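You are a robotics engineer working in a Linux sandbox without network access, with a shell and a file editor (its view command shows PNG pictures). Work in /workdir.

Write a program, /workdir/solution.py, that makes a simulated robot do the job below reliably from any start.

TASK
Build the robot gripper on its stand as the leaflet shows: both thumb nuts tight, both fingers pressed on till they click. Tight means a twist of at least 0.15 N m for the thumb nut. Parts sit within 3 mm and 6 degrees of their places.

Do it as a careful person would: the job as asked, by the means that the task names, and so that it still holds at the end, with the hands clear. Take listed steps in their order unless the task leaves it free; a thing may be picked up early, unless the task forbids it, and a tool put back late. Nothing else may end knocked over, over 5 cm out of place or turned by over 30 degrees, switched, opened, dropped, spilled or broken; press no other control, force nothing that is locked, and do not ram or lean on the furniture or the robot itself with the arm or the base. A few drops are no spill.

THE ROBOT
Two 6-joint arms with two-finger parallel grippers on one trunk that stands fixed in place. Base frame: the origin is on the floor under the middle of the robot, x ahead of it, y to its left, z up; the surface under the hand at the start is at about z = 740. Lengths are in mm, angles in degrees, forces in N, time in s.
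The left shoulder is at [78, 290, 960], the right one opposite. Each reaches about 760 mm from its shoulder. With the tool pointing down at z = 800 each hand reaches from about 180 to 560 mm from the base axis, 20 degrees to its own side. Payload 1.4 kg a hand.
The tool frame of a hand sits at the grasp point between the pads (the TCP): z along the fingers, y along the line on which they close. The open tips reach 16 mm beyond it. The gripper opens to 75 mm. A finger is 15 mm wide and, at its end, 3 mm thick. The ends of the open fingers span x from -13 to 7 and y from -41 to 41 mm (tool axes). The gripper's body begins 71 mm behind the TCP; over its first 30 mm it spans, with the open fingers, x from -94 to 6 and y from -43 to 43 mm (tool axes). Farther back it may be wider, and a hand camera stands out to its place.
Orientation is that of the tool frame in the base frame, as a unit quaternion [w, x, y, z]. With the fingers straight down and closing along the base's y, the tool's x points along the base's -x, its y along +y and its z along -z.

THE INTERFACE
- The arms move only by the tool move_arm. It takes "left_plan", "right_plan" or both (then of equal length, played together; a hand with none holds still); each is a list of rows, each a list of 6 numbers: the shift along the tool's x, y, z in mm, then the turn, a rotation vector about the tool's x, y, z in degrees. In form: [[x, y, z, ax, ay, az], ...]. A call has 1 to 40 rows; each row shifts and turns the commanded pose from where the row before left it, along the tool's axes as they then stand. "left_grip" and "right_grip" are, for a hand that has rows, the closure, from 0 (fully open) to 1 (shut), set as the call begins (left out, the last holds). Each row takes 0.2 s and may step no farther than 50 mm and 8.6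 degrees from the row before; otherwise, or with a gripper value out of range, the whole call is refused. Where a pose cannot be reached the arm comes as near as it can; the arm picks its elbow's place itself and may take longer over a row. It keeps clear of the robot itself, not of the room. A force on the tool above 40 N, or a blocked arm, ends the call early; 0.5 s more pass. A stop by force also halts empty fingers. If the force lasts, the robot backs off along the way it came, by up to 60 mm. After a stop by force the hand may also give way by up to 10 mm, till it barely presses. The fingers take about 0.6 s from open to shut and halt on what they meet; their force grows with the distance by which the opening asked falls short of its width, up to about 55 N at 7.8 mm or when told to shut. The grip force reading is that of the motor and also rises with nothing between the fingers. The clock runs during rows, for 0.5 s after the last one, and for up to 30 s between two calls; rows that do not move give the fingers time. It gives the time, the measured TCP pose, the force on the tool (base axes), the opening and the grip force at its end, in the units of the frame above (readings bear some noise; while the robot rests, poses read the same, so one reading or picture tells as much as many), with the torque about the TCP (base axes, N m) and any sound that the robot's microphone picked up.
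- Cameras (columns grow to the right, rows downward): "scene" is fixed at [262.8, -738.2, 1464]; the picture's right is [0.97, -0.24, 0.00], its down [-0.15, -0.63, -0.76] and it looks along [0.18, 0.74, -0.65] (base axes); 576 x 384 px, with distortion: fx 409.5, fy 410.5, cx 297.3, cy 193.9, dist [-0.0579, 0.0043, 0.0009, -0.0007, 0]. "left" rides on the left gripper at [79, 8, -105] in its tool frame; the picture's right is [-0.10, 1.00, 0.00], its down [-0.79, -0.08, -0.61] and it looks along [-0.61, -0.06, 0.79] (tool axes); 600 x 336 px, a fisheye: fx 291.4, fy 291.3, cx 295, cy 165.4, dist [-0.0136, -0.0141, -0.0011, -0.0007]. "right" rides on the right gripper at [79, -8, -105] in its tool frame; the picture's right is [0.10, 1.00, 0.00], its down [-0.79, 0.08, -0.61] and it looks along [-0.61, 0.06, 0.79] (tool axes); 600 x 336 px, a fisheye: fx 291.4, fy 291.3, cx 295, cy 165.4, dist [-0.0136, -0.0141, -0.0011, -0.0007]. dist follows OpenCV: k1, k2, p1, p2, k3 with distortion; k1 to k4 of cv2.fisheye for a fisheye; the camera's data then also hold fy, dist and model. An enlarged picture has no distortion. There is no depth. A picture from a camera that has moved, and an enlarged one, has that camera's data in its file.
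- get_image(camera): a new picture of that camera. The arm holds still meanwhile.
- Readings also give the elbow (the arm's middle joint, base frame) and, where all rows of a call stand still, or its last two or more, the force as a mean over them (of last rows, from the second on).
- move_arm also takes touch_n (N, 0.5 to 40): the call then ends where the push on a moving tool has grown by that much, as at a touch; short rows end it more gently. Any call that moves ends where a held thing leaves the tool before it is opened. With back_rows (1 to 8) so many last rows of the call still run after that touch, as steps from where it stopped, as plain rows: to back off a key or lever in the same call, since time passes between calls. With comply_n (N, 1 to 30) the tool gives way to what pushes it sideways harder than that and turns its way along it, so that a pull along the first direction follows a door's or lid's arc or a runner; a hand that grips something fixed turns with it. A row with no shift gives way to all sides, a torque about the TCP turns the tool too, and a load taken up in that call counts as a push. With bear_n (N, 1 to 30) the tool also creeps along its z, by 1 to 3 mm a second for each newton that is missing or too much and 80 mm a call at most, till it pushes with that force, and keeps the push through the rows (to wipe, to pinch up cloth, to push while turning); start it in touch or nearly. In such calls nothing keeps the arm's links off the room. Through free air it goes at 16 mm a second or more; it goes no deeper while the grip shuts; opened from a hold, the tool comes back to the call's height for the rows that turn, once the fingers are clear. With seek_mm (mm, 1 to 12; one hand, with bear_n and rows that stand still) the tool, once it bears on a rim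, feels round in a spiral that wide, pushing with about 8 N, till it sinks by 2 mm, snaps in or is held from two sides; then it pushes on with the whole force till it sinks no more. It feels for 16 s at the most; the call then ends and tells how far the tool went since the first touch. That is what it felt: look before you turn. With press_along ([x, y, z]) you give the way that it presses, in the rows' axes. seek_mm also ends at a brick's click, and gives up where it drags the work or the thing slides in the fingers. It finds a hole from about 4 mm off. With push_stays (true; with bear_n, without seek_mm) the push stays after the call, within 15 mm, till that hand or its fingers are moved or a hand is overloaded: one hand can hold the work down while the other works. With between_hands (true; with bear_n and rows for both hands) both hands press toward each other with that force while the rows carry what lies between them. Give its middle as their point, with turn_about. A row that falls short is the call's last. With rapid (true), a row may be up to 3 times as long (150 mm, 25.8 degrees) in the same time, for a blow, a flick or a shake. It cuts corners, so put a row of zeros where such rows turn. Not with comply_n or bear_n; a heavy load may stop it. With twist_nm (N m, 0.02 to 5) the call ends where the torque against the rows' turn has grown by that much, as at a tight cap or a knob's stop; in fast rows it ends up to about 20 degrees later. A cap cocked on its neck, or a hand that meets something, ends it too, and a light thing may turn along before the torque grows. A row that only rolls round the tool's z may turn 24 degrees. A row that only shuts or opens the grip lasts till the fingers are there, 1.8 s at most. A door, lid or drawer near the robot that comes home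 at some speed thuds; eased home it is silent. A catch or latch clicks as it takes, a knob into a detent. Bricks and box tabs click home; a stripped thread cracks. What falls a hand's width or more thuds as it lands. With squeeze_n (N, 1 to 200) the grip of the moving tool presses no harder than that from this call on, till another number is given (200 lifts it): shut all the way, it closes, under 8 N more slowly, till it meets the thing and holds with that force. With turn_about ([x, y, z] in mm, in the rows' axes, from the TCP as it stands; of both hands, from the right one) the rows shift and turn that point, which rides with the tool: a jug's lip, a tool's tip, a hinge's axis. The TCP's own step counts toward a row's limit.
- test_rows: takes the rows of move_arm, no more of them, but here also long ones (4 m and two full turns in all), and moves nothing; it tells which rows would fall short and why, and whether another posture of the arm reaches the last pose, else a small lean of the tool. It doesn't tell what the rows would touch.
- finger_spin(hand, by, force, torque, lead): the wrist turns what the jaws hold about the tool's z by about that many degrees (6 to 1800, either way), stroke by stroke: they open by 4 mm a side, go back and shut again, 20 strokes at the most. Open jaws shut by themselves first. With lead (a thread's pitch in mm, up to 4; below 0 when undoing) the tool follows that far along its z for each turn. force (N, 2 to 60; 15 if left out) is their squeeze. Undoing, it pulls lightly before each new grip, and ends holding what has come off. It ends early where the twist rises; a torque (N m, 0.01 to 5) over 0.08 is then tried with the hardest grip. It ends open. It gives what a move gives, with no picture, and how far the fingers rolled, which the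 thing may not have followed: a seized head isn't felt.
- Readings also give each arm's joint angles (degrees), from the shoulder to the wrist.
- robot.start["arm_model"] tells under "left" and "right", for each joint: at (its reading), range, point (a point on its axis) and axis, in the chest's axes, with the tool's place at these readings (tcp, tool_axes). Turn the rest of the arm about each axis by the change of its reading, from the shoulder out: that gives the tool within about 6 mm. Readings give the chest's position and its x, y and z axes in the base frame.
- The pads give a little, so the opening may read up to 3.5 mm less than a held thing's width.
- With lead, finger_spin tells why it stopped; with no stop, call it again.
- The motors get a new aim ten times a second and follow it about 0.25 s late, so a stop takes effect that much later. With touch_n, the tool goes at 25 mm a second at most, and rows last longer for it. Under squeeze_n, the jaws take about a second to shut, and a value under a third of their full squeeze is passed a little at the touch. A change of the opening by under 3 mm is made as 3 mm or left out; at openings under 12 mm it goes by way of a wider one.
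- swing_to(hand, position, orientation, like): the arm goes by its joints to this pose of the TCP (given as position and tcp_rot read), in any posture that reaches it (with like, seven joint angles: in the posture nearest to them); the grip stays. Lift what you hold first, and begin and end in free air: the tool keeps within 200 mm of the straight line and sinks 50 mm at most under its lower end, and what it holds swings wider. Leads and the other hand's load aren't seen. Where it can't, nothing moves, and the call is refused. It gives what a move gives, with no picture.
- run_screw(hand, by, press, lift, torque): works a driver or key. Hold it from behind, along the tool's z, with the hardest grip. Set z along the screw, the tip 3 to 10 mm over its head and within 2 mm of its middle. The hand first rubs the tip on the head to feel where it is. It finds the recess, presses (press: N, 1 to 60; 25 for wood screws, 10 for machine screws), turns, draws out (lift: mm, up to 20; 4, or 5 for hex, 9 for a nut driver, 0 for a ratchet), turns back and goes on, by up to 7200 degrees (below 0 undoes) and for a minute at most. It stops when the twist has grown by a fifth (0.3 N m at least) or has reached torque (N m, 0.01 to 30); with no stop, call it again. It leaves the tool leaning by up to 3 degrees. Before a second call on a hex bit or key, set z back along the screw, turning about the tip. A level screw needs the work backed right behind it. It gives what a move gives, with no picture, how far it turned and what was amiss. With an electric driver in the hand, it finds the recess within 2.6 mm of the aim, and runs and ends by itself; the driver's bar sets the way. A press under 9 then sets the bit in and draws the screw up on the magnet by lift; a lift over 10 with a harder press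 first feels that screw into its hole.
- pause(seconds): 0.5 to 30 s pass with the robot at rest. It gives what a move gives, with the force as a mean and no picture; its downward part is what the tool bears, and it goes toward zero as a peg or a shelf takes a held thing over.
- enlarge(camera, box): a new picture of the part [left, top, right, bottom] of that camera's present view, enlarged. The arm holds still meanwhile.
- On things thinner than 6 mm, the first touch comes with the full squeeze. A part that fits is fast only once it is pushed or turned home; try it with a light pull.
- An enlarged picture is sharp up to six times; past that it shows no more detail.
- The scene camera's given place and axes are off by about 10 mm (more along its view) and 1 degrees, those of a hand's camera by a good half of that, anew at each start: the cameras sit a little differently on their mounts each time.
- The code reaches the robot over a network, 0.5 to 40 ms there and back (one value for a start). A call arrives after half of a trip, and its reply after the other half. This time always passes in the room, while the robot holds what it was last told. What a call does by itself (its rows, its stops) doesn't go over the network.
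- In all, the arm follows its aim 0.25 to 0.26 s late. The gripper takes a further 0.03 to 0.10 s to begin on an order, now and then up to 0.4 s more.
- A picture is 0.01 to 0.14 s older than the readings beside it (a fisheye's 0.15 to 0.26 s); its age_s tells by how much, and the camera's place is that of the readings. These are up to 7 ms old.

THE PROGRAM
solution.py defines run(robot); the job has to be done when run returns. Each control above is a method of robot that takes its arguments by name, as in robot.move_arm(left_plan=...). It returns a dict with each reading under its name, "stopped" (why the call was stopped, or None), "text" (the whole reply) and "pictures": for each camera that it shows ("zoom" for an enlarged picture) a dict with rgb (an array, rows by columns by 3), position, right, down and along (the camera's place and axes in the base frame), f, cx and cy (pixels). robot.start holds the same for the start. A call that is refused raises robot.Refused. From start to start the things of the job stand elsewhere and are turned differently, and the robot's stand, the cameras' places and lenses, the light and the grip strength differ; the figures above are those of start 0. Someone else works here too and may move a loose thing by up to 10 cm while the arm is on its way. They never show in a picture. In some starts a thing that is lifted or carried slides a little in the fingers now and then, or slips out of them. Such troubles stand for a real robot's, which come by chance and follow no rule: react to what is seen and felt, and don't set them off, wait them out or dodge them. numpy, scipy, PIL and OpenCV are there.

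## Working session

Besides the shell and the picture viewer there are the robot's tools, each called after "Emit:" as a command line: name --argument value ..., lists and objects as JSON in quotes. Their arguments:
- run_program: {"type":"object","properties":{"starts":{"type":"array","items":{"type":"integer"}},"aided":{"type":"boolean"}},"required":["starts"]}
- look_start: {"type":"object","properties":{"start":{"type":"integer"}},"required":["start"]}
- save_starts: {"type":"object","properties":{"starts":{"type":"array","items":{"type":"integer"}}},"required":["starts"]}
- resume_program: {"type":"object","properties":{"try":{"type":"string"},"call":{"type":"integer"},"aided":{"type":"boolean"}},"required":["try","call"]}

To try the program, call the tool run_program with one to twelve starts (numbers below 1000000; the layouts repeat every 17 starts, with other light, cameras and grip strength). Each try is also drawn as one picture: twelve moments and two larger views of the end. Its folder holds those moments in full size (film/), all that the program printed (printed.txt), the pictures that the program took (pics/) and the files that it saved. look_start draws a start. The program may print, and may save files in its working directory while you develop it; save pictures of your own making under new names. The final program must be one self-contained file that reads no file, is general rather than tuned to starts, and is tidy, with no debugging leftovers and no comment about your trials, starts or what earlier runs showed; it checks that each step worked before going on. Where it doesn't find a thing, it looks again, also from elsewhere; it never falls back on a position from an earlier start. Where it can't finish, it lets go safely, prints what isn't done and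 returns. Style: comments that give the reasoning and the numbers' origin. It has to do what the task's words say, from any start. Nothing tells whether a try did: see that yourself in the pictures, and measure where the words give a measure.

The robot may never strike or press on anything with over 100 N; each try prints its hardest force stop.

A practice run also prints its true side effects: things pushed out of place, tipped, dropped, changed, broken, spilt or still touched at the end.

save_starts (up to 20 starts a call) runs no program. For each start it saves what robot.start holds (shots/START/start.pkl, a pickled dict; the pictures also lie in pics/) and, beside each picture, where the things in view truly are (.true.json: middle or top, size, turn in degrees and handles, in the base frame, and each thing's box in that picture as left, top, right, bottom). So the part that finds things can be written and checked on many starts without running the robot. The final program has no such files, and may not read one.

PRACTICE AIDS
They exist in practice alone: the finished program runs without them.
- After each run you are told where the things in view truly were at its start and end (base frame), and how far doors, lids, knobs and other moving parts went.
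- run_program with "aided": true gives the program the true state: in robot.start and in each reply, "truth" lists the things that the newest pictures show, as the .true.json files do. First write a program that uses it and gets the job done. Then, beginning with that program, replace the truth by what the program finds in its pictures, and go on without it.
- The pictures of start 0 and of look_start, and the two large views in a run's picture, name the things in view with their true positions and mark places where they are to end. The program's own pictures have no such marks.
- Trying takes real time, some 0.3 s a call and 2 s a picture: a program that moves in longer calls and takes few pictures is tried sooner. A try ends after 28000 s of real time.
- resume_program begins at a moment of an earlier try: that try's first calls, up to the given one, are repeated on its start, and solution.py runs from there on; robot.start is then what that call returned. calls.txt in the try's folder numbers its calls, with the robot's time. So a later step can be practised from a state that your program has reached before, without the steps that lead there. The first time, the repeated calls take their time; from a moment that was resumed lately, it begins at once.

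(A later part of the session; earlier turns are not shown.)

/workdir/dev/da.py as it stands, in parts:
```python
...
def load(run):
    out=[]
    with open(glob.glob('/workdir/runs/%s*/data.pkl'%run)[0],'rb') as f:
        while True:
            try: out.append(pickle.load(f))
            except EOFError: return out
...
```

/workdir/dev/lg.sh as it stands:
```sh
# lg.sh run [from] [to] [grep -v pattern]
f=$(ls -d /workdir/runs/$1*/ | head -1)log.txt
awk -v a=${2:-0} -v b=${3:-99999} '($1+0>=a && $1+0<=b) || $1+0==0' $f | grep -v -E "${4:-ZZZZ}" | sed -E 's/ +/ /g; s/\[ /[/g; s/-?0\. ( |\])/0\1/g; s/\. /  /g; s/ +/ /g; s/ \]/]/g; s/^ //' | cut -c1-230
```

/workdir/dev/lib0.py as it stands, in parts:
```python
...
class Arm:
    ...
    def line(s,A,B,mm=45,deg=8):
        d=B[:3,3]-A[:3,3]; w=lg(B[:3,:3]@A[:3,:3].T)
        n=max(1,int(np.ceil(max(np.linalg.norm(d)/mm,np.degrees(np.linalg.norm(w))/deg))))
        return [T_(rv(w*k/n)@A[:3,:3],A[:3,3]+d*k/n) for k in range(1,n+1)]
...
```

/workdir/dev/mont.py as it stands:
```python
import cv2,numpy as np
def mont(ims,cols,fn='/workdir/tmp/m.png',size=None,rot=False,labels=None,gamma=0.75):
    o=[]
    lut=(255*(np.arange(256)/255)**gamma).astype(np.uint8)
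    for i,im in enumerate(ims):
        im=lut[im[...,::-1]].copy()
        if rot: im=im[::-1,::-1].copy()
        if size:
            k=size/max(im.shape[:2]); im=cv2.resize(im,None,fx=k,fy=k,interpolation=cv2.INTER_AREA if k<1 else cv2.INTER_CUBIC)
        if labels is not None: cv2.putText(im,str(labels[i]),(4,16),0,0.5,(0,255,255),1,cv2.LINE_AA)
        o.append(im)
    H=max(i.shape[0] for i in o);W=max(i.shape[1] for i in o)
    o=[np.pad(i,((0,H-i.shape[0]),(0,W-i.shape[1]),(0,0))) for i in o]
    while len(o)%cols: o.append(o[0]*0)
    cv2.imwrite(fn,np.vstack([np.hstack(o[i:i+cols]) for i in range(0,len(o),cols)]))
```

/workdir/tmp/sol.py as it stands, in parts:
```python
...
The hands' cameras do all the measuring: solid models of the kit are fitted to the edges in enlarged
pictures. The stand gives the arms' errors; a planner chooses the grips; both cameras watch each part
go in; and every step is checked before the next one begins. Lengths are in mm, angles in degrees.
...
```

Emit:
run_program --starts '[115,117,109,102,113]'

```text
start 115: the program ran to its end; ended at 1949 s after 1579 calls; force stops 0; side effects: none; picture: runs/044_start115/film.png
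truly, at the start (base frame, mm): gear motor middle [544.0, 286.0, 769.0], turned 50.0 degrees; driver board middle [560.0, 220.0, 764.0], turned -83.0 degrees; capacitor middle [367.0, -196.0, 755.0], turned -118.0 degrees; gripper shell middle [693.0, 307.0, 763.0], turned 30.0 degrees; guide deck middle [397.0, 423.0, 748.0], turned 130.0 degrees; brass pinion middle [310.0, 91.0, 750.0], turned 128.0 degrees; slotted cover middle [562.0, -366.0, 761.0], turned -94.0 degrees; toothed rack middle [434.0, 194.0, 757.0], turned 108.0 degrees; finger pad middle [554.0, -219.0, 753.0], turned 108.0 degrees; toothed rack middle [381.0, 14.0, 757.0], turned 120.0 degrees; finger pad middle [437.0, -151.0, 753.0], turned -1.0 degrees; camera mast middle [566.0, 170.0, 776.0], turned -83.0 degrees; wrist camera middle [324.0, -395.0, 752.0], turned 44.0 degrees; thumb nut middle [627.0, 161.0, 749.0], turned -110.0 degrees; gripper finger middle [639.0, -17.0, 748.0], turned 83.0 degrees; thumb nut middle [495.0, -168.0, 749.0], turned 104.0 degrees
truly, at the end (base frame, mm): capacitor middle [516.0, -27.0, 794.0], turned -100.0 degrees; gripper shell middle [516.0, 4.0, 799.0], turned -90.0 degrees; guide deck middle [515.0, 4.0, 830.0], turned 90.0 degrees; brass pinion middle [515.0, 5.0, 838.0], turned 141.0 degrees; slotted cover middle [515.0, 6.0, 841.0], turned -89.0 degrees; toothed rack middle [498.0, 22.0, 845.0], turned -90.0 degrees; finger pad middle [520.0, 27.0, 905.0], turned -89.0 degrees; toothed rack middle [532.0, -12.0, 845.0], turned 91.0 degrees; finger pad middle [675.0, -24.0, 751.0], turned 86.0 degrees; wrist camera middle [324.0, -395.0, 752.0], turned 44.0 degrees; thumb nut middle [515.0, 66.0, 853.0], turned 95.0 degrees; gripper finger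 middle [523.0, -17.0, 882.0], turned 90.0 degrees; thumb nut middle [515.0, -56.0, 853.0], turned 51.0 degrees; gripper finger middle [510.0, 27.0, 882.0], turned -89.0 degrees; gripper leaflet middle [820.0, -23.0, 873.0], turned -90.0 degrees; cover rest middle [562.0, -366.0, 749.0], turned -94.0 degrees
/workdir/src/f_space.py:40: RuntimeWarning: overflow encountered in cast
  return (self.planes[..., :3] @ points.T.astype(np.float32) + self.planes[..., 3:]).max(1).min(0)
/workdir/src/f_space.py:40: RuntimeWarning: invalid value encountered in matmul
  return (self.planes[..., :3] @ points.T.astype(np.float32) + self.planes[..., 3:]).max(1).min(0)
/workdir/src/f_space.py:40: RuntimeWarning: overflow encountered in matmul
  return (self.planes[..., :3] @ points.T.astype(np.float32) + self.planes[..., 3:]).max(1).min(0)
done 14

start 117: the program ran to its end; ended at 1378 s after 1038 calls; force stops 0; side effects: gripper finger0 on the floor; picture: runs/044_start117/film.png
truly, at the start (base frame, mm): gear motor middle [338.0, 61.0, 769.0], turned -108.0 degrees; driver board middle [517.0, 169.0, 764.0], turned -88.0 degrees; capacitor middle [318.0, 338.0, 755.0], turned 132.0 degrees; gripper shell middle [543.0, 342.0, 763.0], turned 0.0 degrees; guide deck middle [405.0, 290.0, 748.0], turned -78.0 degrees; brass pinion middle [428.0, -94.0, 750.0], turned 116.0 degrees; slotted cover middle [546.0, -436.0, 761.0], turned -104.0 degrees; toothed rack middle [367.0, 157.0, 757.0], turned -139.0 degrees; finger pad middle [501.0, -267.0, 753.0], turned -170.0 degrees; toothed rack middle [447.0, 99.0, 757.0], turned 105.0 degrees; finger pad middle [397.0, -371.0, 753.0], turned 2.0 degrees; camera mast middle [519.0, 118.0, 776.0], turned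 -88.0 degrees; wrist camera middle [349.0, -52.0, 752.0], turned -124.0 degrees; thumb nut middle [467.0, -382.0, 749.0], turned 100.0 degrees; gripper finger middle [604.0, -85.0, 748.0], turned 143.0 degrees; thumb nut middle [513.0, -206.0, 749.0], turned 129.0 degrees
truly, at the end (base frame, mm): gear motor middle [516.0, -46.0, 808.0], turned -32.0 degrees; driver board middle [515.0, -12.0, 797.0], turned -90.0 degrees; capacitor middle [515.0, -77.0, 794.0], turned -33.0 degrees; gripper shell middle [516.0, -45.0, 799.0], turned -90.0 degrees; guide deck middle [515.0, -45.0, 830.0], turned -90.0 degrees; brass pinion middle [515.0, -46.0, 838.0], turned 64.0 degrees; slotted cover middle [515.0, -44.0, 841.0], turned 91.0 degrees; toothed rack middle [497.0, -29.0, 845.0], turned -90.0 degrees; finger pad middle [501.0, -267.0, 753.0], turned -170.0 degrees; toothed rack middle [533.0, -61.0, 845.0], turned 90.0 degrees; finger pad middle [397.0, -371.0, 753.0], turned 2.0 degrees; camera mast middle [519.0, 118.0, 776.0], turned -88.0 degrees; wrist camera middle [349.0, -52.0, 752.0], turned -124.0 degrees; thumb nut middle [515.0, -106.0, 853.0], turned -39.0 degrees; gripper finger middle [310.0, -156.0, 8.0], turned -84.0 degrees; thumb nut middle [515.0, 16.0, 853.0], turned 82.0 degrees
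done 12

start 109: the program ran to its end; ended at 679 s after 464 calls; force stops 0; side effects: gripper deck on the floor; picture: runs/044_start109/film.png
truly, at the start (base frame, mm): gear motor middle [409.0, -49.0, 769.0], turned 75.0 degrees; driver board middle [645.0, 164.0, 764.0], turned -98.0 degrees; capacitor middle [340.0, -70.0, 755.0], turned 151.0 degrees; gripper shell middle [384.0, 84.0, 763.0], turned 173.0 degrees; guide deck middle [516.0, 130.0, 748.0], turned 100.0 degrees; brass pinion middle [573.0, 282.0, 750.0], turned -136.0 degrees; slotted cover middle [540.0, -448.0, 761.0], turned -101.0 degrees; toothed rack middle [409.0, 242.0, 757.0], turned -105.0 degrees; finger pad middle [533.0, -247.0, 753.0], turned 33.0 degrees; toothed rack middle [328.0, 232.0, 757.0], turned -112.0 degrees; finger pad middle [598.0, -311.0, 753.0], turned 100.0 degrees; camera mast middle [638.0, 113.0, 776.0], turned -98.0 degrees; wrist camera middle [405.0, -281.0, 752.0], turned 81.0 degrees; thumb nut middle [526.0, -312.0, 749.0], turned -63.0 degrees; gripper finger middle [695.0, -13.0, 748.0], turned 156.0 degrees; thumb nut middle [463.0, -499.0, 749.0], turned -150.0 degrees
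truly, at the end (base frame, mm): gear motor middle [565.0, -94.0, 808.0], turned 119.0 degrees; driver board middle [566.0, -63.0, 797.0], turned -90.0 degrees; capacitor middle [564.0, -127.0, 794.0], turned 104.0 degrees; gripper shell middle [565.0, -95.0, 799.0], turned -90.0 degrees; guide deck middle [297.0, 9.0, 8.0], turned -60.0 degrees; brass pinion middle [573.0, 282.0, 750.0], turned -136.0 degrees; slotted cover middle [540.0, -448.0, 761.0], turned -101.0 degrees; toothed rack middle [409.0, 242.0, 757.0], turned -105.0 degrees; finger pad middle [533.0, -247.0, 753.0], turned 33.0 degrees; toothed rack middle [328.0, 232.0, 757.0], turned -112.0 degrees; finger pad middle [598.0, -311.0, 753.0], turned 100.0 degrees; camera mast middle [638.0, 114.0, 776.0], turned -98.0 degrees; wrist camera middle [405.0, -281.0, 752.0], turned 81.0 degrees; thumb nut middle [526.0, -312.0, 749.0], turned -63.0 degrees; gripper finger middle [695.0, -13.0, 748.0], turned 156.0 degrees; thumb nut middle [463.0, -499.0, 749.0], turned -150.0 degrees
done 4

start 102: the program ran to its end; ended at 1089 s after 932 calls; force stops 1, the hardest at 40 N; side effects: none; picture: runs/044_start102/film.png
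truly, at the start (base frame, mm): gear motor middle [417.0, 171.0, 769.0], turned 158.0 degrees; driver board middle [565.0, 219.0, 764.0], turned -102.0 degrees; capacitor middle [284.0, 62.0, 755.0], turned 88.0 degrees; gripper shell middle [556.0, 348.0, 763.0], turned -17.0 degrees; guide deck middle [418.0, 301.0, 748.0], turned -78.0 degrees; brass pinion middle [418.0, -31.0, 750.0], turned -167.0 degrees; slotted cover middle [624.0, -335.0, 761.0], turned -89.0 degrees; toothed rack middle [631.0, 443.0, 757.0], turned -6.0 degrees; finger pad middle [425.0, -357.0, 753.0], turned 33.0 degrees; toothed rack middle [429.0, 489.0, 757.0], turned 157.0 degrees; finger pad middle [348.0, -51.0, 753.0], turned -125.0 degrees; camera mast middle [554.0, 169.0, 776.0], turned -102.0 degrees; wrist camera middle [491.0, -240.0, 752.0], turned -38.0 degrees; thumb nut middle [552.0, -122.0, 749.0], turned -80.0 degrees; gripper finger middle [426.0, 48.0, 748.0], turned -168.0 degrees; thumb nut middle [421.0, -221.0, 749.0], turned -147.0 degrees
truly, at the end (base frame, mm): gear motor middle [515.0, 5.0, 808.0], turned 110.0 degrees; capacitor middle [515.0, -26.0, 794.0], turned 29.0 degrees; gripper shell middle [515.0, 5.0, 799.0], turned -90.0 degrees; guide deck middle [514.0, 6.0, 830.0], turned -90.0 degrees; brass pinion middle [514.0, 5.0, 838.0], turned -96.0 degrees; slotted cover middle [277.0, -341.0, 743.0], turned -96.0 degrees; toothed rack middle [497.0, 22.0, 845.0], turned -90.0 degrees; finger pad middle [396.0, -320.0, 753.0], turned 1.0 degrees; toothed rack middle [533.0, -10.0, 845.0], turned 90.0 degrees; finger pad middle [348.0, -51.0, 753.0], turned -125.0 degrees; camera mast middle [555.0, 169.0, 776.0], turned -102.0 degrees;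 wrist camera middle [491.0, -240.0, 752.0], turned -38.0 degrees; thumb nut middle [552.0, -122.0, 749.0], turned -80.0 degrees; gripper finger middle [426.0, 48.0, 748.0], turned -168.0 degrees; thumb nut middle [421.0, -221.0, 749.0], turned -147.0 degrees; gripper finger middle [331.0, -175.0, 748.0], turned -80.0 degrees
done 8

start 113: the program ran to its end; ended at 1456 s after 1096 calls; force stops 0; side effects: none; picture: runs/044_start113/film.png
truly, at the start (base frame, mm): gear motor middle [598.0, -2.0, 769.0], turned 13.0 degrees; driver board middle [441.0, 155.0, 764.0], turned -55.0 degrees; capacitor middle [334.0, -194.0, 755.0], turned 166.0 degrees; gripper shell middle [453.0, 411.0, 763.0], turned 120.0 degrees; guide deck middle [324.0, 385.0, 748.0], turned 93.0 degrees; brass pinion middle [550.0, 37.0, 750.0], turned 106.0 degrees; slotted cover middle [413.0, -333.0, 761.0], turned -76.0 degrees; toothed rack middle [239.0, 357.0, 757.0], turned -135.0 degrees; finger pad middle [255.0, -247.0, 753.0], turned 41.0 degrees; toothed rack middle [294.0, 203.0, 757.0], turned -113.0 degrees; finger pad middle [540.0, -103.0, 753.0], turned -167.0 degrees; camera mast middle [470.0, 113.0, 776.0], turned -55.0 degrees; wrist camera middle [307.0, -78.0, 752.0], turned -116.0 degrees; thumb nut middle [361.0, -67.0, 749.0], turned -178.0 degrees; gripper finger middle [532.0, -176.0, 748.0], turned 166.0 degrees; thumb nut middle [518.0, -29.0, 749.0], turned 74.0 degrees
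truly, at the end (base frame, mm): gear motor middle [465.0, -45.0, 808.0], turned -60.0 degrees; driver board middle [466.0, -14.0, 797.0], turned -90.0 degrees; capacitor middle [464.0, -77.0, 794.0], turned 79.0 degrees; gripper shell middle [465.0, -45.0, 799.0], turned 90.0 degrees; guide deck middle [464.0, -46.0, 830.0], turned -90.0 degrees; brass pinion middle [464.0, -46.0, 838.0], turned -145.0 degrees; slotted cover middle [465.0, -45.0, 841.0], turned 90.0 degrees; toothed rack middle [482.0, -61.0, 845.0], turned 90.0 degrees; finger pad middle [255.0, -247.0, 753.0], turned 41.0 degrees; toothed rack middle [446.0, -28.0, 845.0], turned -90.0 degrees; finger pad middle [241.0, 127.0, 751.0], turned 59.0 degrees; camera mast middle [471.0, 113.0, 776.0], turned -55.0 degrees; wrist camera middle [307.0, -78.0, 752.0], turned -116.0 degrees; thumb nut middle [465.0, 16.0, 853.0], turned -153.0 degrees; gripper finger middle [456.0, -23.0, 882.0], turned -90.0 degrees; thumb nut middle [465.0, -106.0, 853.0], turned -8.0 degrees
done 13
```

```bash
cd /workdir; sh dev/lg.sh 044_start109 0 99999 'nudge|gate|blob|review|observe|guesses|resought|stroke' | tail -75
```

```text
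116 179.4 at grip [0.58 -1.35 0.71 0.61 0.33 0.15]
118 180.7 locate 0 [81] 0.61 [-0.62 -0.12 0.18 -0.06 -0.11 -0.01]
118 180.7 at grip [0.01 -0.04 0.66 0.16 0.14 0]
119 183.3 shut 14.60 16.00 31.80
121 185.1 in hand 0.74 [-2.53 0.9 2.54 0.28 1.13 0.15] 14.60
121 185.1 plan capacitor@[341, -69, 754]/0.78 1.94 [[r seat 16 19 1.94]]
122 187.8 watcher True 2754 200 292.20 0.00 0.46
125 192.7 in hand 0.74 [-0.24 0.09 0.24 -0.15 0.15 -0.05] 14.60
142 205.2 dip to 2.30 [-0.6 -0.3 3.34 0.46 1.21 0] [-6.3 -0.9 1.4]
143 206.1 sink to -2.00 [-0.54 0.93 1.26 0.23 -0.18 0] [11.4 0.4 -1.4]
145 206.1 down [-0.44 0.03 0.85 -0.27 -0.28 0]
150 210.5 SEATED capacitor [-0.36 0.12 0.88 -0.73 -0.36 0] 0.62
150 210.5 checkpoint 2 cpu 45.20
150 210.5 plan driver board@[647, 163, 763]/0.82 9.88 [[l [647 163.] 8 50 3.67] [l seat 8 50 5.21]]
153 214.3 locate 0 [105] 0.67 [-0.17 -2.46 0.19 -0.11 -1.72 0.24]
155 216.4 locate 0 [99] 0.73 [1.32 -0.5 -1.42 -0.07 -1.54 -0.09]
155 216.4 at grip [0.12 1.39 0.43 -0.14 0.02 0]
157 217.7 locate 0 [96] 0.68 [0.86 0.81 1 -0.08 -1.51 -0.06]
157 217.7 at grip [-0.64 0.53 0.7 0.14 0.03 -0.1]
158 220.4 shut 7.00 8.00 40.80
160 222.1 in hand 0.65 [-0.92 -0.25 0.84 -0.3 -0.03 0.7] 7.00
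160 222.1 plan driver board@[644, 163, 763]/0.82 4.76 [[l seat 8 50 4.76]]
161 229.4 watcher True 4162 200 311.18 0.72 0.28
164 234.0 in hand 0.63 [-0.62 -0.04 0.82 0.38 -0.07 -0.37] 6.70
178 245.4 dip to 5.20 [-0.64 0.26 6.78 -0.09 0.64 -0.14] [-1.2 2 2.2]
179 246.5 sink to -0.30 [-0.57 -0.47 -0.5 0.13 0.34 -0.16] [0.5 0.1 2.4]
180 247.4 sink to -2.00 [1.29 -0.17 1 0.14 -0.66 0.21] [8.1 -7.8 -1.1]
182 247.4 down [1.23 -0.26 0.02 0.19 -0.87 0.35]
187 251.4 SEATED driver board [-1.07 -4.14 -0.11 -6.4 1.43 -0.39] 0.19
191 260.8 watcher True 3459 200 350.06 0.80 -0.04
193 260.8 SEATED driver board [-0.07 -0.52 0.15 -4.33 -0.13 -0.05] 0.71
193 260.8 checkpoint 3 cpu 50.89
193 260.8 plan shell@[388, 84, 762]/0.67 12.96 [[r [388 84.] 56 50 4.44] [r seat 56 50 6.52]]
196 269.6 locate 0 [154] 0.74 [1.85 -0.93 1.34 -0.26 0.2 -0.04]
198 271.7 locate 0 [139] 0.75 [-0.62 -0.28 0.64 -0.21 0.49 -0.07]
198 271.7 at grip [-1.78 0.65 -0.06 0.19 -0.17 0.07]
199 274.4 shut 55.40 56.00 30.10
200 275.5 TEXT [right hand out of reach, approached as far as the arm can: row 3 (row 3: the arm would meet the other arm; short by 7.0 mm and 0.0 degrees)]
201 275.5 in hand 0.76 [0.06 0.61 0.46 0 -0.31 -0.28] 55.40
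201 275.5 plan shell@[386, 86, 762]/0.67 6.24 [[r seat 56 50 6.24]]
202 279.3 watcher True 3207 200 411.69 0.10 -0.40
205 288.6 in hand 0.83 [-0.05 -0.01 -0.28 0 -0.15 0.14] 55.40
206 288.6 HALT out of the right arm's reach
206 288.6 plan shell@[580, -89, 919]/0.67 15.22 [[r seat 56 49 15.22]]
207 293.7 watcher True 3427 200 418.21 0.10 -0.08
210 295.6 in hand 0.89 [0.05 -0.1 0.04 0.07 0.04 0.04] 55.40
223 306.8 dip to -1.80 [0.47 1.1 1.6 0.4 0.61 -0.28] [-1.4 0.2 3.1]
224 307.7 sink to -2.00 [0.7 1.3 1.11 0.36 -0.05 0.09] [11.4 0.9 -0.1]
226 307.7 down [0.44 0.4 0.33 -0.22 -0.28 0.26]
231 312.4 SEATED shell [-1.51 0.52 0.01 0.11 2.44 0.27] 0.72
231 312.4 checkpoint 4 cpu 59.85
231 312.4 plan deck@[518, 129, 748]/0.80 15.50 [[l [518 129.] 56 0 0.02] [l [280 0.] 56 0 0.64] [r [280 0.] 56 40 2.94] [r seat 56 40 4.05]]
234 318.2 locate 0 [435] 0.74 [0.73 0.73 0.51 0.14 -0 0.02]
236 320.3 locate 0 [435] 0.72 [-0.66 -0.1 -0.59 0.23 0.03 -0.11]
236 320.3 at grip [-1.91 0.53 0.87 -0.28 0.02 0.27]
237 323.0 shut 55.90 56.00 32.20
239 325.0 in hand 0.66 [0.37 -0.23 -0.12 0.05 0.02 0.16] 55.90
239 325.0 plan deck@[518, 129, 748]/0.80 15.34 [[l [280 0.] 56 0 0.50] [r [280 0.] 56 40 2.94] [r seat 56 40 4.05]]
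241 330.3 in hand 0.67 [0.04 0.03 -0.06 0.03 0.04 0] 55.90
244 334.1 TEXT [heard: thud]
245 336.0 plan deck@[280, 0, 748]/0.80 7.34 [[r [280 0.] 56 40 2.44] [r seat 56 40 4.05]]
249 351.1 locate 0 [-17] 0.01 [5.11 1.64 1.16 -0.11 -0.05 1.13]
249 351.1 HALT the deck is not where it was
464 678.6 Traceback (most recent call last):
File "/workdir/dev/devrun.py", line 33, in run
c.bring(step.kind,step)
~~~~~~~^^^^^^^^^^^^^^^^
File "/workdir/src/l_main.py", line 89, in bring
self.search(kind, step)
~~~~~~~~~~~^^^^^^^^^^^^
File "/workdir/src/l_main.py", line 24, in search
raise Stuck("the %s is nowhere to be seen" % kind.name)
i_grasp.Stuck: the deck is nowhere to be seen

464 678.6 checkpoint fail cpu 116.38
```

```bash
cd /workdir; cat src/g_look.py; cat src/b_fit.py | head -120
```

```text
from f_space import *
from scipy.optimize import least_squares


# ----------------------------------------------------------------------------------------------
# Looking: where to put a camera, finding the stand, and learning the arms' errors from it.
# ----------------------------------------------------------------------------------------------

def lock_on(picture, model, guesses, reach, hiders, spread):
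    """A model's pose in the camera from rough guesses: slide each over the picture, fit the best ones."""
    slid = sorted(((*best_shift(picture, [(model, T)], reach, hiders), T) for T in guesses), key=lambda s: -s[1])
    found = []
    for change, _, T in slid[:3]:
        result = fit([(picture, model, hiders)], lambda v: [change @ T @ delta(v)], spread)
        found.append((change @ T @ delta(result.values), result))
    return max(found, key=lambda f: f[1].share)


def on_plane(picture, pixels, height):
    """Where the lines of sight through pixels meet a level plane (base frame)."""
    rays = picture.rays(pixels) @ picture.pose[:3, :3].T
    return picture.pose[:3, 3] + rays * ((height - picture.pose[2, 3]) / np.minimum(rays[..., 2:], -1e-3))


class Sight(Room):
    def __init__(self, robot):
        super().__init__(robot)
        self.stand = None
        self.sightings = []  # (arm, joints, slack, stand's pose in the camera, weight matrix)
        self.jaw_sightings = []  # (arm, tool's pose in the camera, weight matrix)

    def viewpoints(self, arm, target, distance, elevation, aside=(-8, 8), above=(6, 16), count=3000):
        """Reachable joint angles that point the camera at a target, with each one's camera place.

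        The target is put above the picture's middle by some degrees, where the jaws don't hide it."""
        draw = lambda span: self.random.uniform(*span, count)
        to = target - arm.chain.foot
        # At no pitch and roll the camera looks level, and upside down as it does on a hand that hangs.
        level = np.array([[0.0, 0, 1], [1, 0, 0], [0, 1, 0]])
        gaze = spin(2, np.degrees(np.arctan2(to[1], to[0])) + draw((-100, 100))) @ spin(1, draw(elevation))
        axes = gaze @ spin(0, draw((-35, 35))) @ level @ spin(0, -draw(above)) @ spin(1, draw(aside))
        places = target - gaze[:, :, 0] * draw(distance)[:, None]
        q = arm.chain.joints(poses(axes, places) @ inv(arm.mount()))
        good = arm.margin(q) > 5
        return q[good], places[good]

    def go_first(self, arm, candidates, costs, accept=None, tries=250):
        """Go to the cheapest joint angles that are free, acceptable and have a way to them."""
        ways = 0
        for k in np.argsort(costs)[:tries]:
            q = candidates[k]
            if self.gap(arm, q, alone=True) < 25 or (self.other(arm).held and self.arms_gap(arm, q) < 40):
                continue
            if accept is None or accept(q):
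                try:
                    self.travel(arm, q, rest=2)
                    return True
                except Halt:
                    ways += 1
                    if ways == 4 or arm.lost_aim:
                        break
        return False

    def effort(self, arm, q):
        """Roughly the seconds of travel to joint angles, and more if the other arm has to move away."""
        crowded = norm(arm.chain.tool(q)[..., :3, 3] - self.other(arm).tool()[:3, 3]) < 260
        return np.abs((q - arm.joints()) * [10, 10, 8, 5, 5, 5]).max(-1) / 200 + 2.0 * crowded

    def look_at(self, arm, target, radius, distance, elevation):
        """A picture of a place from the nearest free viewpoint, or None."""
        q, _ = self.viewpoints(arm, target, distance, elevation)
        return arm.picture(target, radius) if self.go_first(arm, q, self.effort(arm, q)) else None

    # The stand -------------------------------------------------------------------------------

    def find_stand(self):
        """The stand is the one big blue thing. Until it is found, the hands stay 230 mm over the table,
        clear of its 115 mm studs, and short of the leaflet."""
        for x, y, pitch in ((290, 130, 0), (330, 250, 12), (260, 60, 15), (380, 330, 0)):
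            for arm in self.arms:
                side = -arm.chain.sign
                tool = pose(rot_z(-25 * side) @ rot_y(180 - pitch), (x, y * side, self.table + 250))
                self.travel(arm, arm.chain.joints(tool), OPEN, rest=2)
                picture = arm.picture(apply(arm.camera(), [0, 0, 100.0]), 1e3)
                if self.spot_stand(picture):
                    return
        raise Halt("the stand is nowhere to be seen")

    def spot_stand(self, picture):
        blue = picture.tints["navy"].astype(np.uint8)
        _, _, boxes, middles = cv2.connectedComponentsWithStats(cv2.dilate(blue, np.ones((9, 9), np.uint8)))
        for k in 1 + np.argsort(-boxes[1:, 4])[:2]:
            place = on_plane(picture, middles[k], self.table)
            guesses = [inv(picture.pose) @ pose(rot_z(a), place) for a in range(0, 360, 6)]
            T, result = lock_on(picture, STAND, guesses, 0.15 * picture.f, [picture.hand], [30] * 3 + [5] * 3)
            if result.share > 0.45 and result.counts[0] > 80:
                seen = picture.pose @ T
                self.stand = Thing(None, pose(rot_z(heading(seen)), (*seen[:2, 3], self.table + FEET)), STAND)
                self.things.append(self.stand)
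                self.note_stand(picture, T, result)
                return True
        return False

    def note_stand(self, picture, T, result):
        # The arm's pose repeats to about 0.6 mm and 0.1 degrees, however sharp the picture is.
        doubt = result.covariance + np.diag(np.repeat([0.6, 0.1], 3) ** 2)
        self.sightings.append((picture.arm, picture.read, picture.slack, T, np.linalg.inv(np.linalg.cholesky(doubt))))
        self.adjust()

    def see_jaws(self, arm):
        """The jaws in the hand's own camera tie that camera to the tool."""
        picture = arm.picture(arm.tool()[:3, 3], 70)
        model, T = picture.hand
        slid = best_shift(picture, [picture.hand], 0.12 * picture.f)[0] @ T
        T = pose(T[:3, :3], slid[:3, 3])
        result = fit([(picture, model, ())], lambda v: [T @ delta(v)], [4] * 3 + [0.8] * 3, reaches=(14, 10, 6, 3))
        if result.share > 0.35:
            doubt = result.covariance + np.diag(np.repeat([0.3, 0.4], 3) ** 2)
            self.jaw_sightings.append((arm, T @ delta(result.values), np.linalg.inv(np.linalg.cholesky(doubt))))

    def adjust(self):
        """Find the errors of both arms, and the stand's place, that explain all sightings best."""
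        guess = self.stand.pose
        count = len(USUAL_ERRORS)

        def unpack(v):
            errors = {arm: USUAL_ERRORS + ERROR_SPREAD * v[k * count:][:count] for k, arm in enumerate(self.arms)}
            x, y, z, a = v[-4:]
            return errors, pose(rot_z(heading(guess) + 5 * a), (guess[0, 3] + 50 * x, guess[1, 3] + 50 * y, 740 + FEET + 0.7 * z))

        def misses(v):
            errors, stand = unpack(v)
            out = [v]
            for arm in self.arms:
                mount = arm.mount(errors[arm])
                own = [s for s in self.sightings if s[0] is arm]
                if own:
                    q, slack = np.array([s[1] for s in own]), np.array([s[2] for s in own])
                    cameras = arm.true_chain(errors[arm]).tool(q + arm.bias(q, slack, errors[arm])) @ mount
                    out += [s[4] @ delta_of(inv(camera @ s[3]) @ stand) for s, camera in zip(own, cameras)]
                out += [weight @ delta_of(inv(mount @ T)) for a, T, weight in self.jaw_sightings if a is arm]
            return np.concatenate(out)

        start = np.r_[np.concatenate([(arm.errors - USUAL_ERRORS) / ERROR_SPREAD for arm in self.arms]), np.zeros(4)]
        errors, self.stand.pose = unpack(least_squares(misses, start, loss="soft_l1", f_scale=2.5, max_nfev=15).x)
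        self.table = self.stand.pose[2, 3] - FEET
        for arm in self.arms:
            arm.errors = errors[arm]
            arm.forget_fix()

    def calibrate(self, views=5):
        """The readings put a hand several degrees from where it is, so each arm looks at the stand from
        postures as unlike as possible. The first views are from far off, while the errors are unknown."""
        for arm in self.arms:
            self.see_jaws(arm)
        for arm in self.arms:
            visited = []
            for attempt in range(2 * views):
                known = sum(s[0] is arm for s in self.sightings)
                if known >= views:
                    break
                target = apply(self.stand.pose, [0, -10, 45.0])
                q, _ = self.viewpoints(arm, target, (330, 420) if known < 2 else (230, 400),
                                       (40, 75) if known < 2 else (22, 85), aside=(-20, 20), above=(4, 18))
                tips = arm.chain.tool(q)[:, :3, 3]
                high = (tips[:, 2] > self.table + (190 if known < 2 else 125)) & (tips[:, 0] < target[0] + 30)
                q = q[high]
                novelty = np.min([norm((q - v) * [2, 1, 1, 1, 1, 0.6]) for v in visited or [arm.joints()]], 0)
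                if not self.go_first(arm, q, -novelty if visited else novelty):
                    continue
                visited.append(arm.joints())
                picture = arm.picture(target, 130 if known < 2 else 100)
                T = inv(picture.pose) @ self.stand.pose
                guesses = [T @ pose(rot_z(a)) for a in ((0, -3, 3, -6, 6) if known < 3 else (0,))]
                T, result = lock_on(picture, STAND, guesses, (0.2 if known < 3 else 0.06) * picture.f,
                                    [picture.hand], [15] * 3 + [3] * 3)
                if result.share > 0.45 and result.counts[0] > 100:
                    self.note_stand(picture, T, result)
            if sum(s[0] is arm for s in self.sightings) < 3:
                raise Halt("the %s camera can't make out the stand" % arm.side)
            self.see_jaws(arm)
            self.adjust()
from a_geom import *
from functools import cached_property


# ----------------------------------------------------------------------------------------------
# Pictures, and the fitting of models to their edges.
# ----------------------------------------------------------------------------------------------

# Brightness, strength of colour and hue (degrees) against the table's grey: the ranges that take in
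# about nine tenths of the pixels of each material, in light and in shade.
ANY = (-999, 999)
TINTS = {"orange": (ANY, (0.5, 9), (-20, 12)), "brass": (ANY, (0.6, 9), (12, 30)), "wood": (ANY, (0.3, 1.7), (4, 24)),
         "green": (ANY, (0.3, 9), (28, 140)), "blue": (ANY, (0.4, 9), (155, 205)), "navy": (ANY, (0.4, 9), (155, 205)),
         "black": ((-9, -0.7), (0, 0.9), ANY), "steel": ((-1.6, 9), (0, 0.5), ANY), "slate": ((-1.8, 0), (0, 0.25), ANY),
         "cream": ((-1, 9), (0, 0.35), ANY), "bright": ((-1.2, 9), (0, 0.35), ANY), "white": ((0.25, 9), (0, 0.35), ANY),
         "glare": ((0.4, 9), ANY, ANY), "table": ((-0.75, 0.22), (0, 0.2), ANY)}


class Picture:
    """An enlarged picture, which is a plain pinhole view. Its frame: x right, y down, z along."""

    def __init__(self, data):
        self.rgb = np.asarray(data["rgb"])
        self.f, self.centre = float(data["f"]), np.array([data["cx"], data["cy"]], float)
        self.size = np.array(self.rgb.shape[1::-1])
        self.told = camera_pose(data)
        self.grey = None  # the bare table's colour, as this camera shows it

    def pixels(self, points):
        return self.f * points[..., :2] / np.maximum(points[..., 2:], 1.0) + self.centre

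    def rays(self, pixels):
        flat = (np.asarray(pixels, float) - self.centre) / self.f
        return np.concatenate([flat, np.ones(flat.shape[:-1] + (1,))], -1)

    def holds(self, pixels, margin=3):
        return ((pixels >= margin) & (pixels < self.size - 1 - margin)).all(-1)

    @cached_property
    def slopes(self):
        """Colour gradients, in units of the picture's grain. A logarithm evens out light and shade."""
        image = self.rgb.astype(np.float32)
        image = cv2.GaussianBlur(np.log(image + 0.35 * image.mean() + 4), (0, 0), 0.9)
        dx, dy = cv2.Scharr(image, -1, 1, 0) / 32, cv2.Scharr(image, -1, 0, 1) / 32
        grain = max(float(np.median(np.sqrt((dx * dx + dy * dy).sum(-1)))), 0.004)
        return dx / grain, dy / grain

    @cached_property
    def logs(self):
        """Logarithms of brightness, of red over blue, and of green over both."""
        logs = np.log(cv2.GaussianBlur(self.rgb.astype(np.float32), (0, 0), 1.0) + 6)
        return logs @ np.array([[1, 1, 1], [3, 0, -3], [-1.5, 3, -1.5]], np.float32).T / 3

    @cached_property
    def tints(self):
        """For each tint, the pixels that could have it."""
        light, red, green = np.moveaxis(self.logs - self.grey.astype(np.float32), -1, 0)
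        values = light, np.hypot(red, green), (np.degrees(np.arctan2(green, red)) + 90) % 360 - 90
        return {name: np.all([(v >= low) & (v <= high) for v, (low, high) in zip(values, ranges)], 0)
                for name, ranges in TINTS.items()}


def camera_pose(data):
    axes = np.array([data["right"], data["down"], data["along"]], float).T
    return pose(Rotation.from_matrix(axes).as_matrix(), data["position"])


def sample(image, pixels):
    pixels = pixels.astype(np.float32)
    return cv2.remap(image, pixels[..., 0], pixels[..., 1], cv2.INTER_LINEAR, borderMode=cv2.BORDER_CONSTANT)


def visible_edges(picture, model, T, others=(), spacing=5.0):
    """A model's edge points that the picture shows, about spacing pixels apart, with their normals
    in the picture. T is the model's pose in the camera; others are (model, pose) that may hide it."""
    eye = inv(T)[:3, 3]
    points, along = model.lines(eye)
    seen = apply(T, points)
    pixels = picture.pixels(seen)
    tangent = picture.pixels(seen + EDGE_STEP * along @ T[:3, :3].T) - pixels
    length = norm(tangent)
    marks = np.floor(np.cumsum(np.minimum(length, spacing)) / spacing + 1e-6)
    keep = np.flatnonzero((np.diff(marks, prepend=0) > 0) & picture.holds(pixels) & (seen[:, 2] > 20))
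    reach = 1 - 0.4 / norm(seen[keep])
    clear = model.hit(eye, points[keep] - eye)[0] > reach
    for other, where in others:
        back = inv(where)
        clear &= other.hit(back[:3, 3], seen[keep] @ back[:3, :3].T)[0] > reach
    keep = keep[clear]
    return points[keep], unit(tangent[keep])[:, ::-1] * [1, -1]


def edge_profiles(picture, pixels, normals, reach):
    """Edge strength across each model edge, from -reach to reach pixels."""
    steps = np.arange(-reach - 1, reach + 2)
    tangents = normals[:, ::-1] * [-1, 1]
    line = pixels[:, None] + steps[:, None] * normals[:, None]
    dx, dy = (sum(sample(g, line + s * tangents[:, None]) for s in (-1.7, 0, 1.7)) / 3 for g in picture.slopes)
    nx, ny = (normals[:, i, None, None].astype(np.float32) for i in (0, 1))
    across, slant = norm(dx * nx + dy * ny), norm(dx * ny - dy * nx)
    return across, slant


def edge_marks(picture, pixels, normals, reach):
    """Candidate edges across each model edge: offsets in pixels, and a belief from 0 to 1."""
    across, slant = edge_profiles(picture, pixels, normals, reach)
    before, here, after = across[:, :-2], across[:, 1:-1], across[:, 2:]
    peak = (here > before) & (here >= after)
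    offset = np.arange(-reach, reach + 1) + 0.5 * (after - before) / np.maximum(2 * here - before - after, 1e-6) * peak
    strength = np.maximum(here - 2.2 * slant[:, 1:-1] - 1.0, 0)
    belief = peak * strength / (strength + 3.0)
    best = np.argsort(-belief, 1)[:, :6]
    return np.take_along_axis(offset, best, 1), np.take_along_axis(belief, best, 1)


class Fit:
    """What fit() found: parameters, their covariance, and per term the count of visible edge points
    and the share of them that lie on an edge of the picture."""

    def __init__(self, values, covariance, counts, shares):
```

View /workdir/runs/044_start109/film.png

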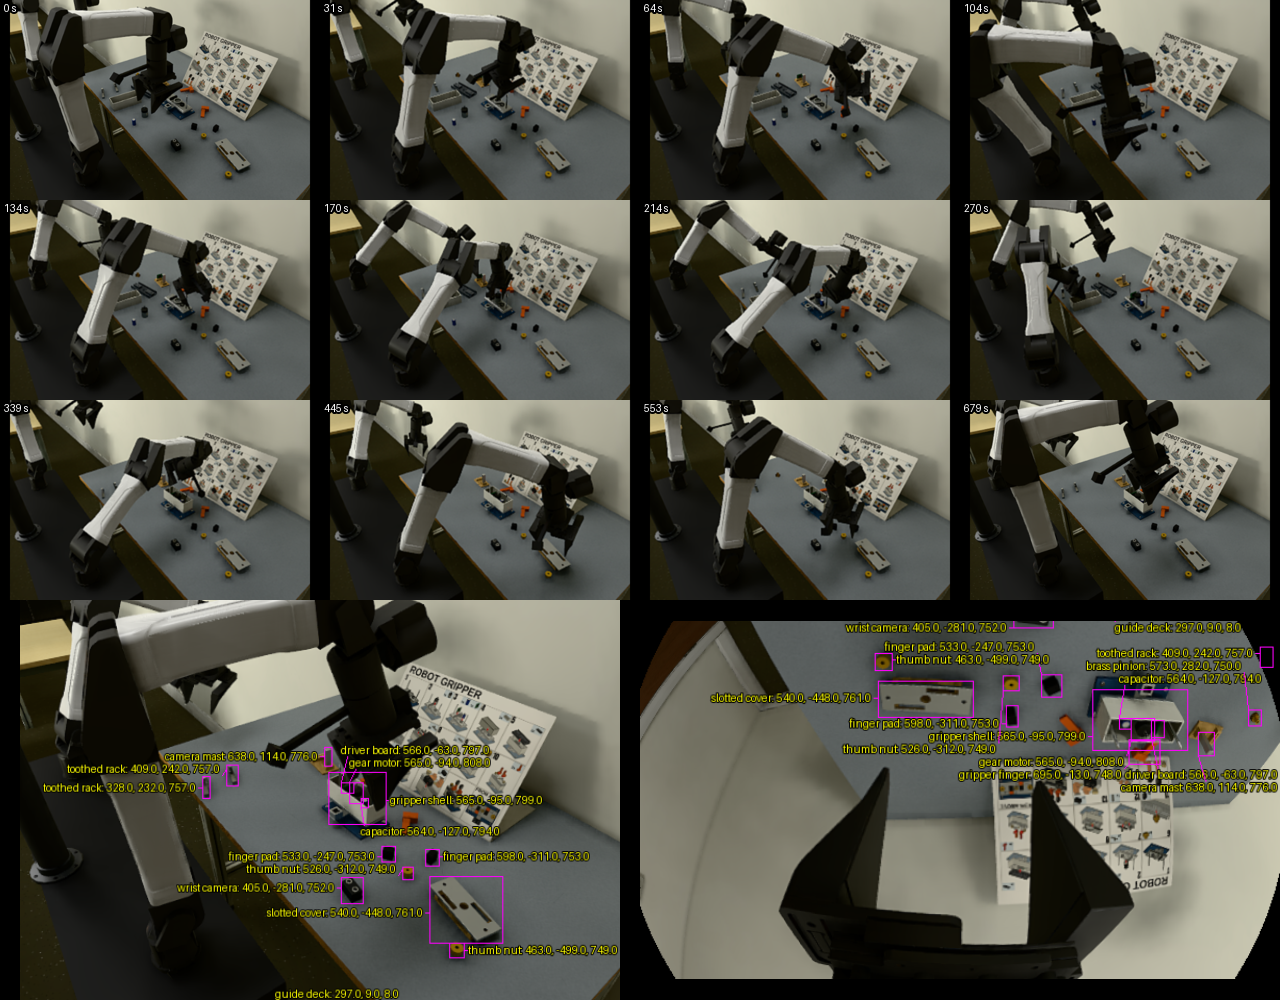

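```bash
cd /workdir; ls shots | head -40 | tr '\n' ' '; cat > dev/rect.py <<'E'
import sys,json,glob,cv2,numpy as np,pickle
outs=[]
for k in sys.argv[1:]:
    st=pickle.load(open('/workdir/shots/%s/start.pkl'%k,'rb')); p=st['pictures']['scene']
    X,Yy=np.meshgrid(np.arange(950,50,-3.),np.arange(800,-800,-3.),indexing='ij')
    P=np.stack([X,Yy,0*X+740],-1)-np.array(p['position']); R=np.array([p['right'],p['down'],p['along']]); C=P@R.T
    K=np.array([[p['f'],0,p['cx']],[0,p.get('fy',p['f']),p['cy']],[0,0,1]])
    uv=cv2.projectPoints(C.reshape(-1,3),np.zeros(3),np.zeros(3),K,np.array(p['dist'],float))[0].reshape(X.shape+(2,)).astype(np.float32)
    im=cv2.remap(np.asarray(p['rgb']),uv[...,0],uv[...,1],cv2.INTER_LINEAR)
    for x in range(100,950,100): cv2.line(im,(0,(950-x)//3),(20,(950-x)//3),(255,255,0)); cv2.putText(im,str(x),(22,(950-x)//3+4),0,0.35,(255,255,0))
    for y in range(-700,800,100): cv2.line(im,((800-y)//3,290),((800-y)//3,300),(255,255,0))
    cv2.putText(im,k,(250,14),0,0.5,(255,0,0))
    outs.append(im)
while len(outs)%3: outs.append(0*outs[0])
cv2.imwrite('/workdir/tmp/m.png',np.vstack([np.hstack(outs[i:i+3]) for i in range(0,len(outs),3)])[...,::-1])
E
python dev/rect.py 0 1 7 8 11 13 15 2 5
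```

```text
0 1 10 11 12 13 14 15 16 2 3 4 5 6 7 8 9 
```

View /workdir/tmp/m.png

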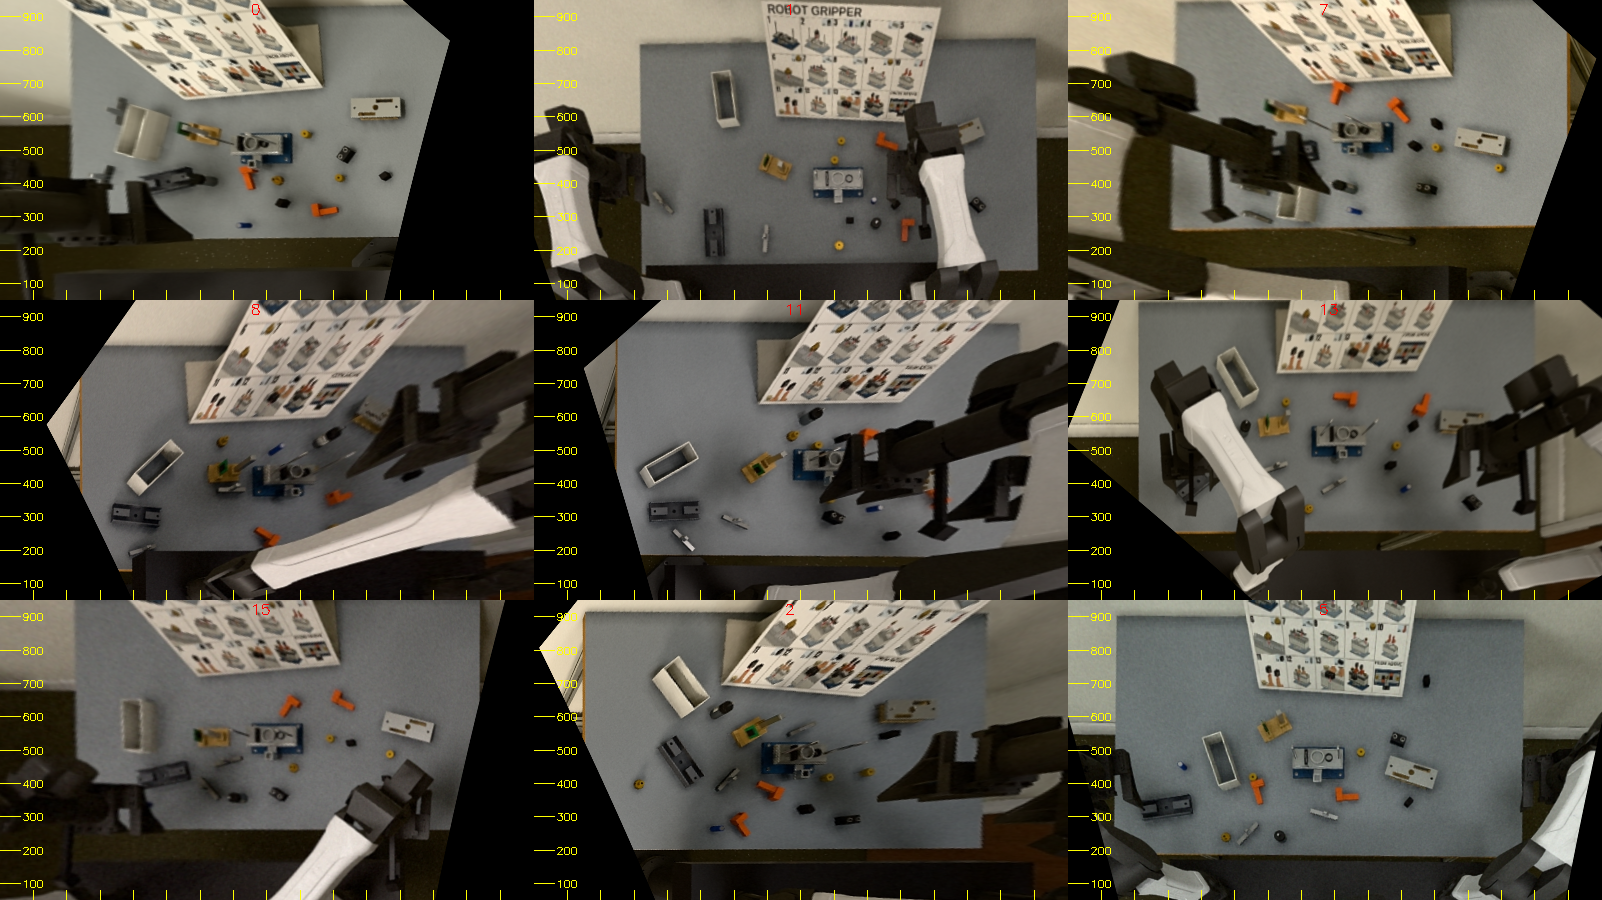

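```bash
cd /workdir; sh dev/lg.sh 044_start117 0 99999 'nudge|gate|blob|review|observe|guesses|resought|stroke|locate 0|at grip|in hand|watcher|dip to|sink to|checkpoint' | grep -v -E '^(File|~|\^|c\.|self|raise)' | cut -c1-200 | tail -75
```

```text
350 470.4 shut 7.70 8.00 33.20
352 472.1 plan rack@[448, 98, 757]/0.70 9.18 [[l [320 -190.] 8 20 0.19] [r [320 -190.] 8 30 0.53] [r seat 8 30 0.47]]
358 482.5 plan rack@[365, 157, 757]/0.79 1.91 [[r [365 157.] 8 30 0.44] [r seat 8 30 0.47]]
367 498.3 shut 7.60 8.00 42.90
369 500.1 plan rack@[368, 156, 757]/0.79 1.30 [[r seat 8 30 1.30]]
389 522.8 down [0.14 0.3 0.22 0.35 -0.26 -0.15]
394 527.0 SEATED rack [0.21 0.29 0.08 0.04 0.07 -0.27] 0.59
394 527.0 plan rack@[320, -190, 757]/0.70 2.88 [[r [320 -190.] 8 10 0.20] [r seat 8 10 1.69]]
402 539.9 shut 7.70 8.00 32.40
404 541.6 plan rack@[319, -190, 757]/0.70 1.01 [[r seat 8 10 1.01]]
436 573.1 down [0.31 -0.3 0.28 0.21 -0.05 -0.13]
441 577.3 SEATED rack [0.31 -0.22 0.11 -0.15 0.49 0] 0.66
441 577.3 plan cover@[548, -436, 761]/0.62 5.95 [[r [548 -436.] 56 10 0.20] [r seat 56 10 4.47]]
447 589.2 shut 55.80 56.00 31.90
449 591.0 plan cover@[548, -435, 761]/0.62 3.82 [[r seat 56 11 3.82]]
469 611.7 down [0.03 -0.93 2.48 -0.61 0.25 -0.21]
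474 616.0 SEATED cover [-0.03 -0.82 0.51 -0.1 0.39 -0.2] 0.80
474 616.0 plan thumb nut@[515, -210, 749]/0.67 1.44 [[r [515 -210.] 22 30 0.98] [r seat 22 30 0.46]]
482 628.4 shut 20.60 22.00 31.30
484 630.1 plan thumb nut@[514, -207, 749]/0.67 0.47 [[r seat 22 31 0.47]]
497 642.9 down [-0.22 -0.06 0.32 0.06 0.41 0]
502 647.0 SEATED thumb nut [-0.25 -0.15 0.25 0.09 0.76 0] 0.68
502 647.0 swing left 132.00 35.00
507 658.9 nut at 6.26 inf
528 697.4 nut at 4.61 4.06
549 737.2 nut at 2.80 2.41
570 777.2 nut at 1.15 0.60
579 791.1 nut at 0.85 0.42
583 798.4 STOP move_arm stopped in row 3 (left hand): the torque grew by the amount asked; the commanded pose is now the measured one
583 798.4 TEXT [stopped in row 3 (left hand): the torque grew by the amount asked; the commanded pose is now the measured one]
589 806.7 STOP move_arm stopped in row 3 (left hand): the torque grew by the amount asked; the commanded pose is now the measured one
589 806.7 TEXT [stopped in row 3 (left hand): the torque grew by the amount asked; the commanded pose is now the measured one]
592 810.6 plan thumb nut@[469, -383, 749]/0.95 0.55 [[r [469 -383.] 22 0 0.00] [r seat 22 0 0.55]]
602 823.4 shut 20.60 22.00 31.30
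604 825.1 plan thumb nut@[470, -384, 749]/0.95 0.23 [[r seat 22 1 0.23]]
624 846.1 down [-0.76 -0.2 5.34 0.3 0.12 0]
637 855.6 down [0.38 -0.29 5.76 0.42 -0.74 0]
644 859.9 down [0.35 -0.46 5.76 -0.04 -0.97 0]
661 878.2 down [0.39 -0.43 6.44 0.11 -0.62 0]
672 885.1 down [-0.13 0.55 6.51 0.47 -0.83 0]
690 898.0 down [0.04 -0.69 6.54 0.21 -0.88 0]
702 906.2 down [-0.62 0.25 6.48 0.45 -0.29 0]
704 909.2 HALT the thumb nut won't go in
705 910.9 plan thumb nut@[515, -106, 866]/0.95 9.28 [[r seat 22 0 9.28]]
723 923.2 down [-1.61 -1.5 0.14 0.54 0.21 0]
728 927.0 SEATED thumb nut [-1.14 -1.47 0.24 0.22 -0.26 0] 0.50
728 927.0 swing right 168.00 15.00
733 936.5 nut at 6.40 inf
748 965.0 nut at 4.36 4.53
763 994.8 nut at 2.59 2.50
778 1024.1 nut at 0.44 0.73
787 1042.3 STOP move_arm stopped in row 4 (right hand): the torque grew by the amount asked; the commanded pose is now the measured one
787 1042.3 TEXT [stopped in row 4 (right hand): the torque grew by the amount asked; the commanded pose is now the measured one]
791 1050.0 STOP move_arm stopped in row 13 (right hand): the held thing left the tool; the commanded pose is now the measured one
791 1050.0 TEXT [stopped in row 13 (right hand): the held thing left the tool; the commanded pose is now the measured one]
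799 1064.2 STOP move_arm stopped in row 7 (right hand): the held thing left the tool; the commanded pose is now the measured one
799 1064.2 TEXT [stopped in row 7 (right hand): the held thing left the tool; the commanded pose is now the measured one]
804 1066.4 nut at 0.02 -0.96
808 1074.9 STOP move_arm stopped in row 4 (right hand): the torque grew by the amount asked; the commanded pose is now the measured one
808 1074.9 TEXT [stopped in row 4 (right hand): the torque grew by the amount asked; the commanded pose is now the measured one]
814 1083.8 STOP move_arm stopped in row 4 (right hand): the torque grew by the amount asked; the commanded pose is now the measured one
814 1083.8 TEXT [stopped in row 4 (right hand): the torque grew by the amount asked; the commanded pose is now the measured one]
817 1087.2 plan finger@[627, -246, 747]/0.93 8.95 [[r [641 -217.] 16 35 1.37] [r seat 16 60 5.41]]
825 1098.9 shut 15.00 16.00 31.40
827 1100.7 plan finger@[625, -250, 747]/0.93 3.93 [[r seat 16 60 3.93]]
842 1120.8 down [0.19 -0.04 0.9 0.51 0.27 -0.8]
844 1123.7 TEXT [heard: snap]
847 1125.0 pressed 14 True [-0.22 -0.27 -0.17 0.55 0.7 -0.77]
847 1125.0 rack off by [0 -0.6 0]
852 1129.1 SEATED finger [-0.07 -0.74 -0.1 -0.09 0.32 -1.03] 0.81
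852 1129.1 plan finger@[260, -130, 747]/0.70 23.51 [[r [244 -102.] 16 35 3.03] [r [260 -130.] 16 60 3.85] [l [260 -130.] 9 40 2.95] [l seat 9 40 1.33]]
856 1144.2 HALT the finger is not where it was
1038 1377.8 Traceback (most recent call last):
i_grasp.Stuck: the finger is nowhere to be seen
```

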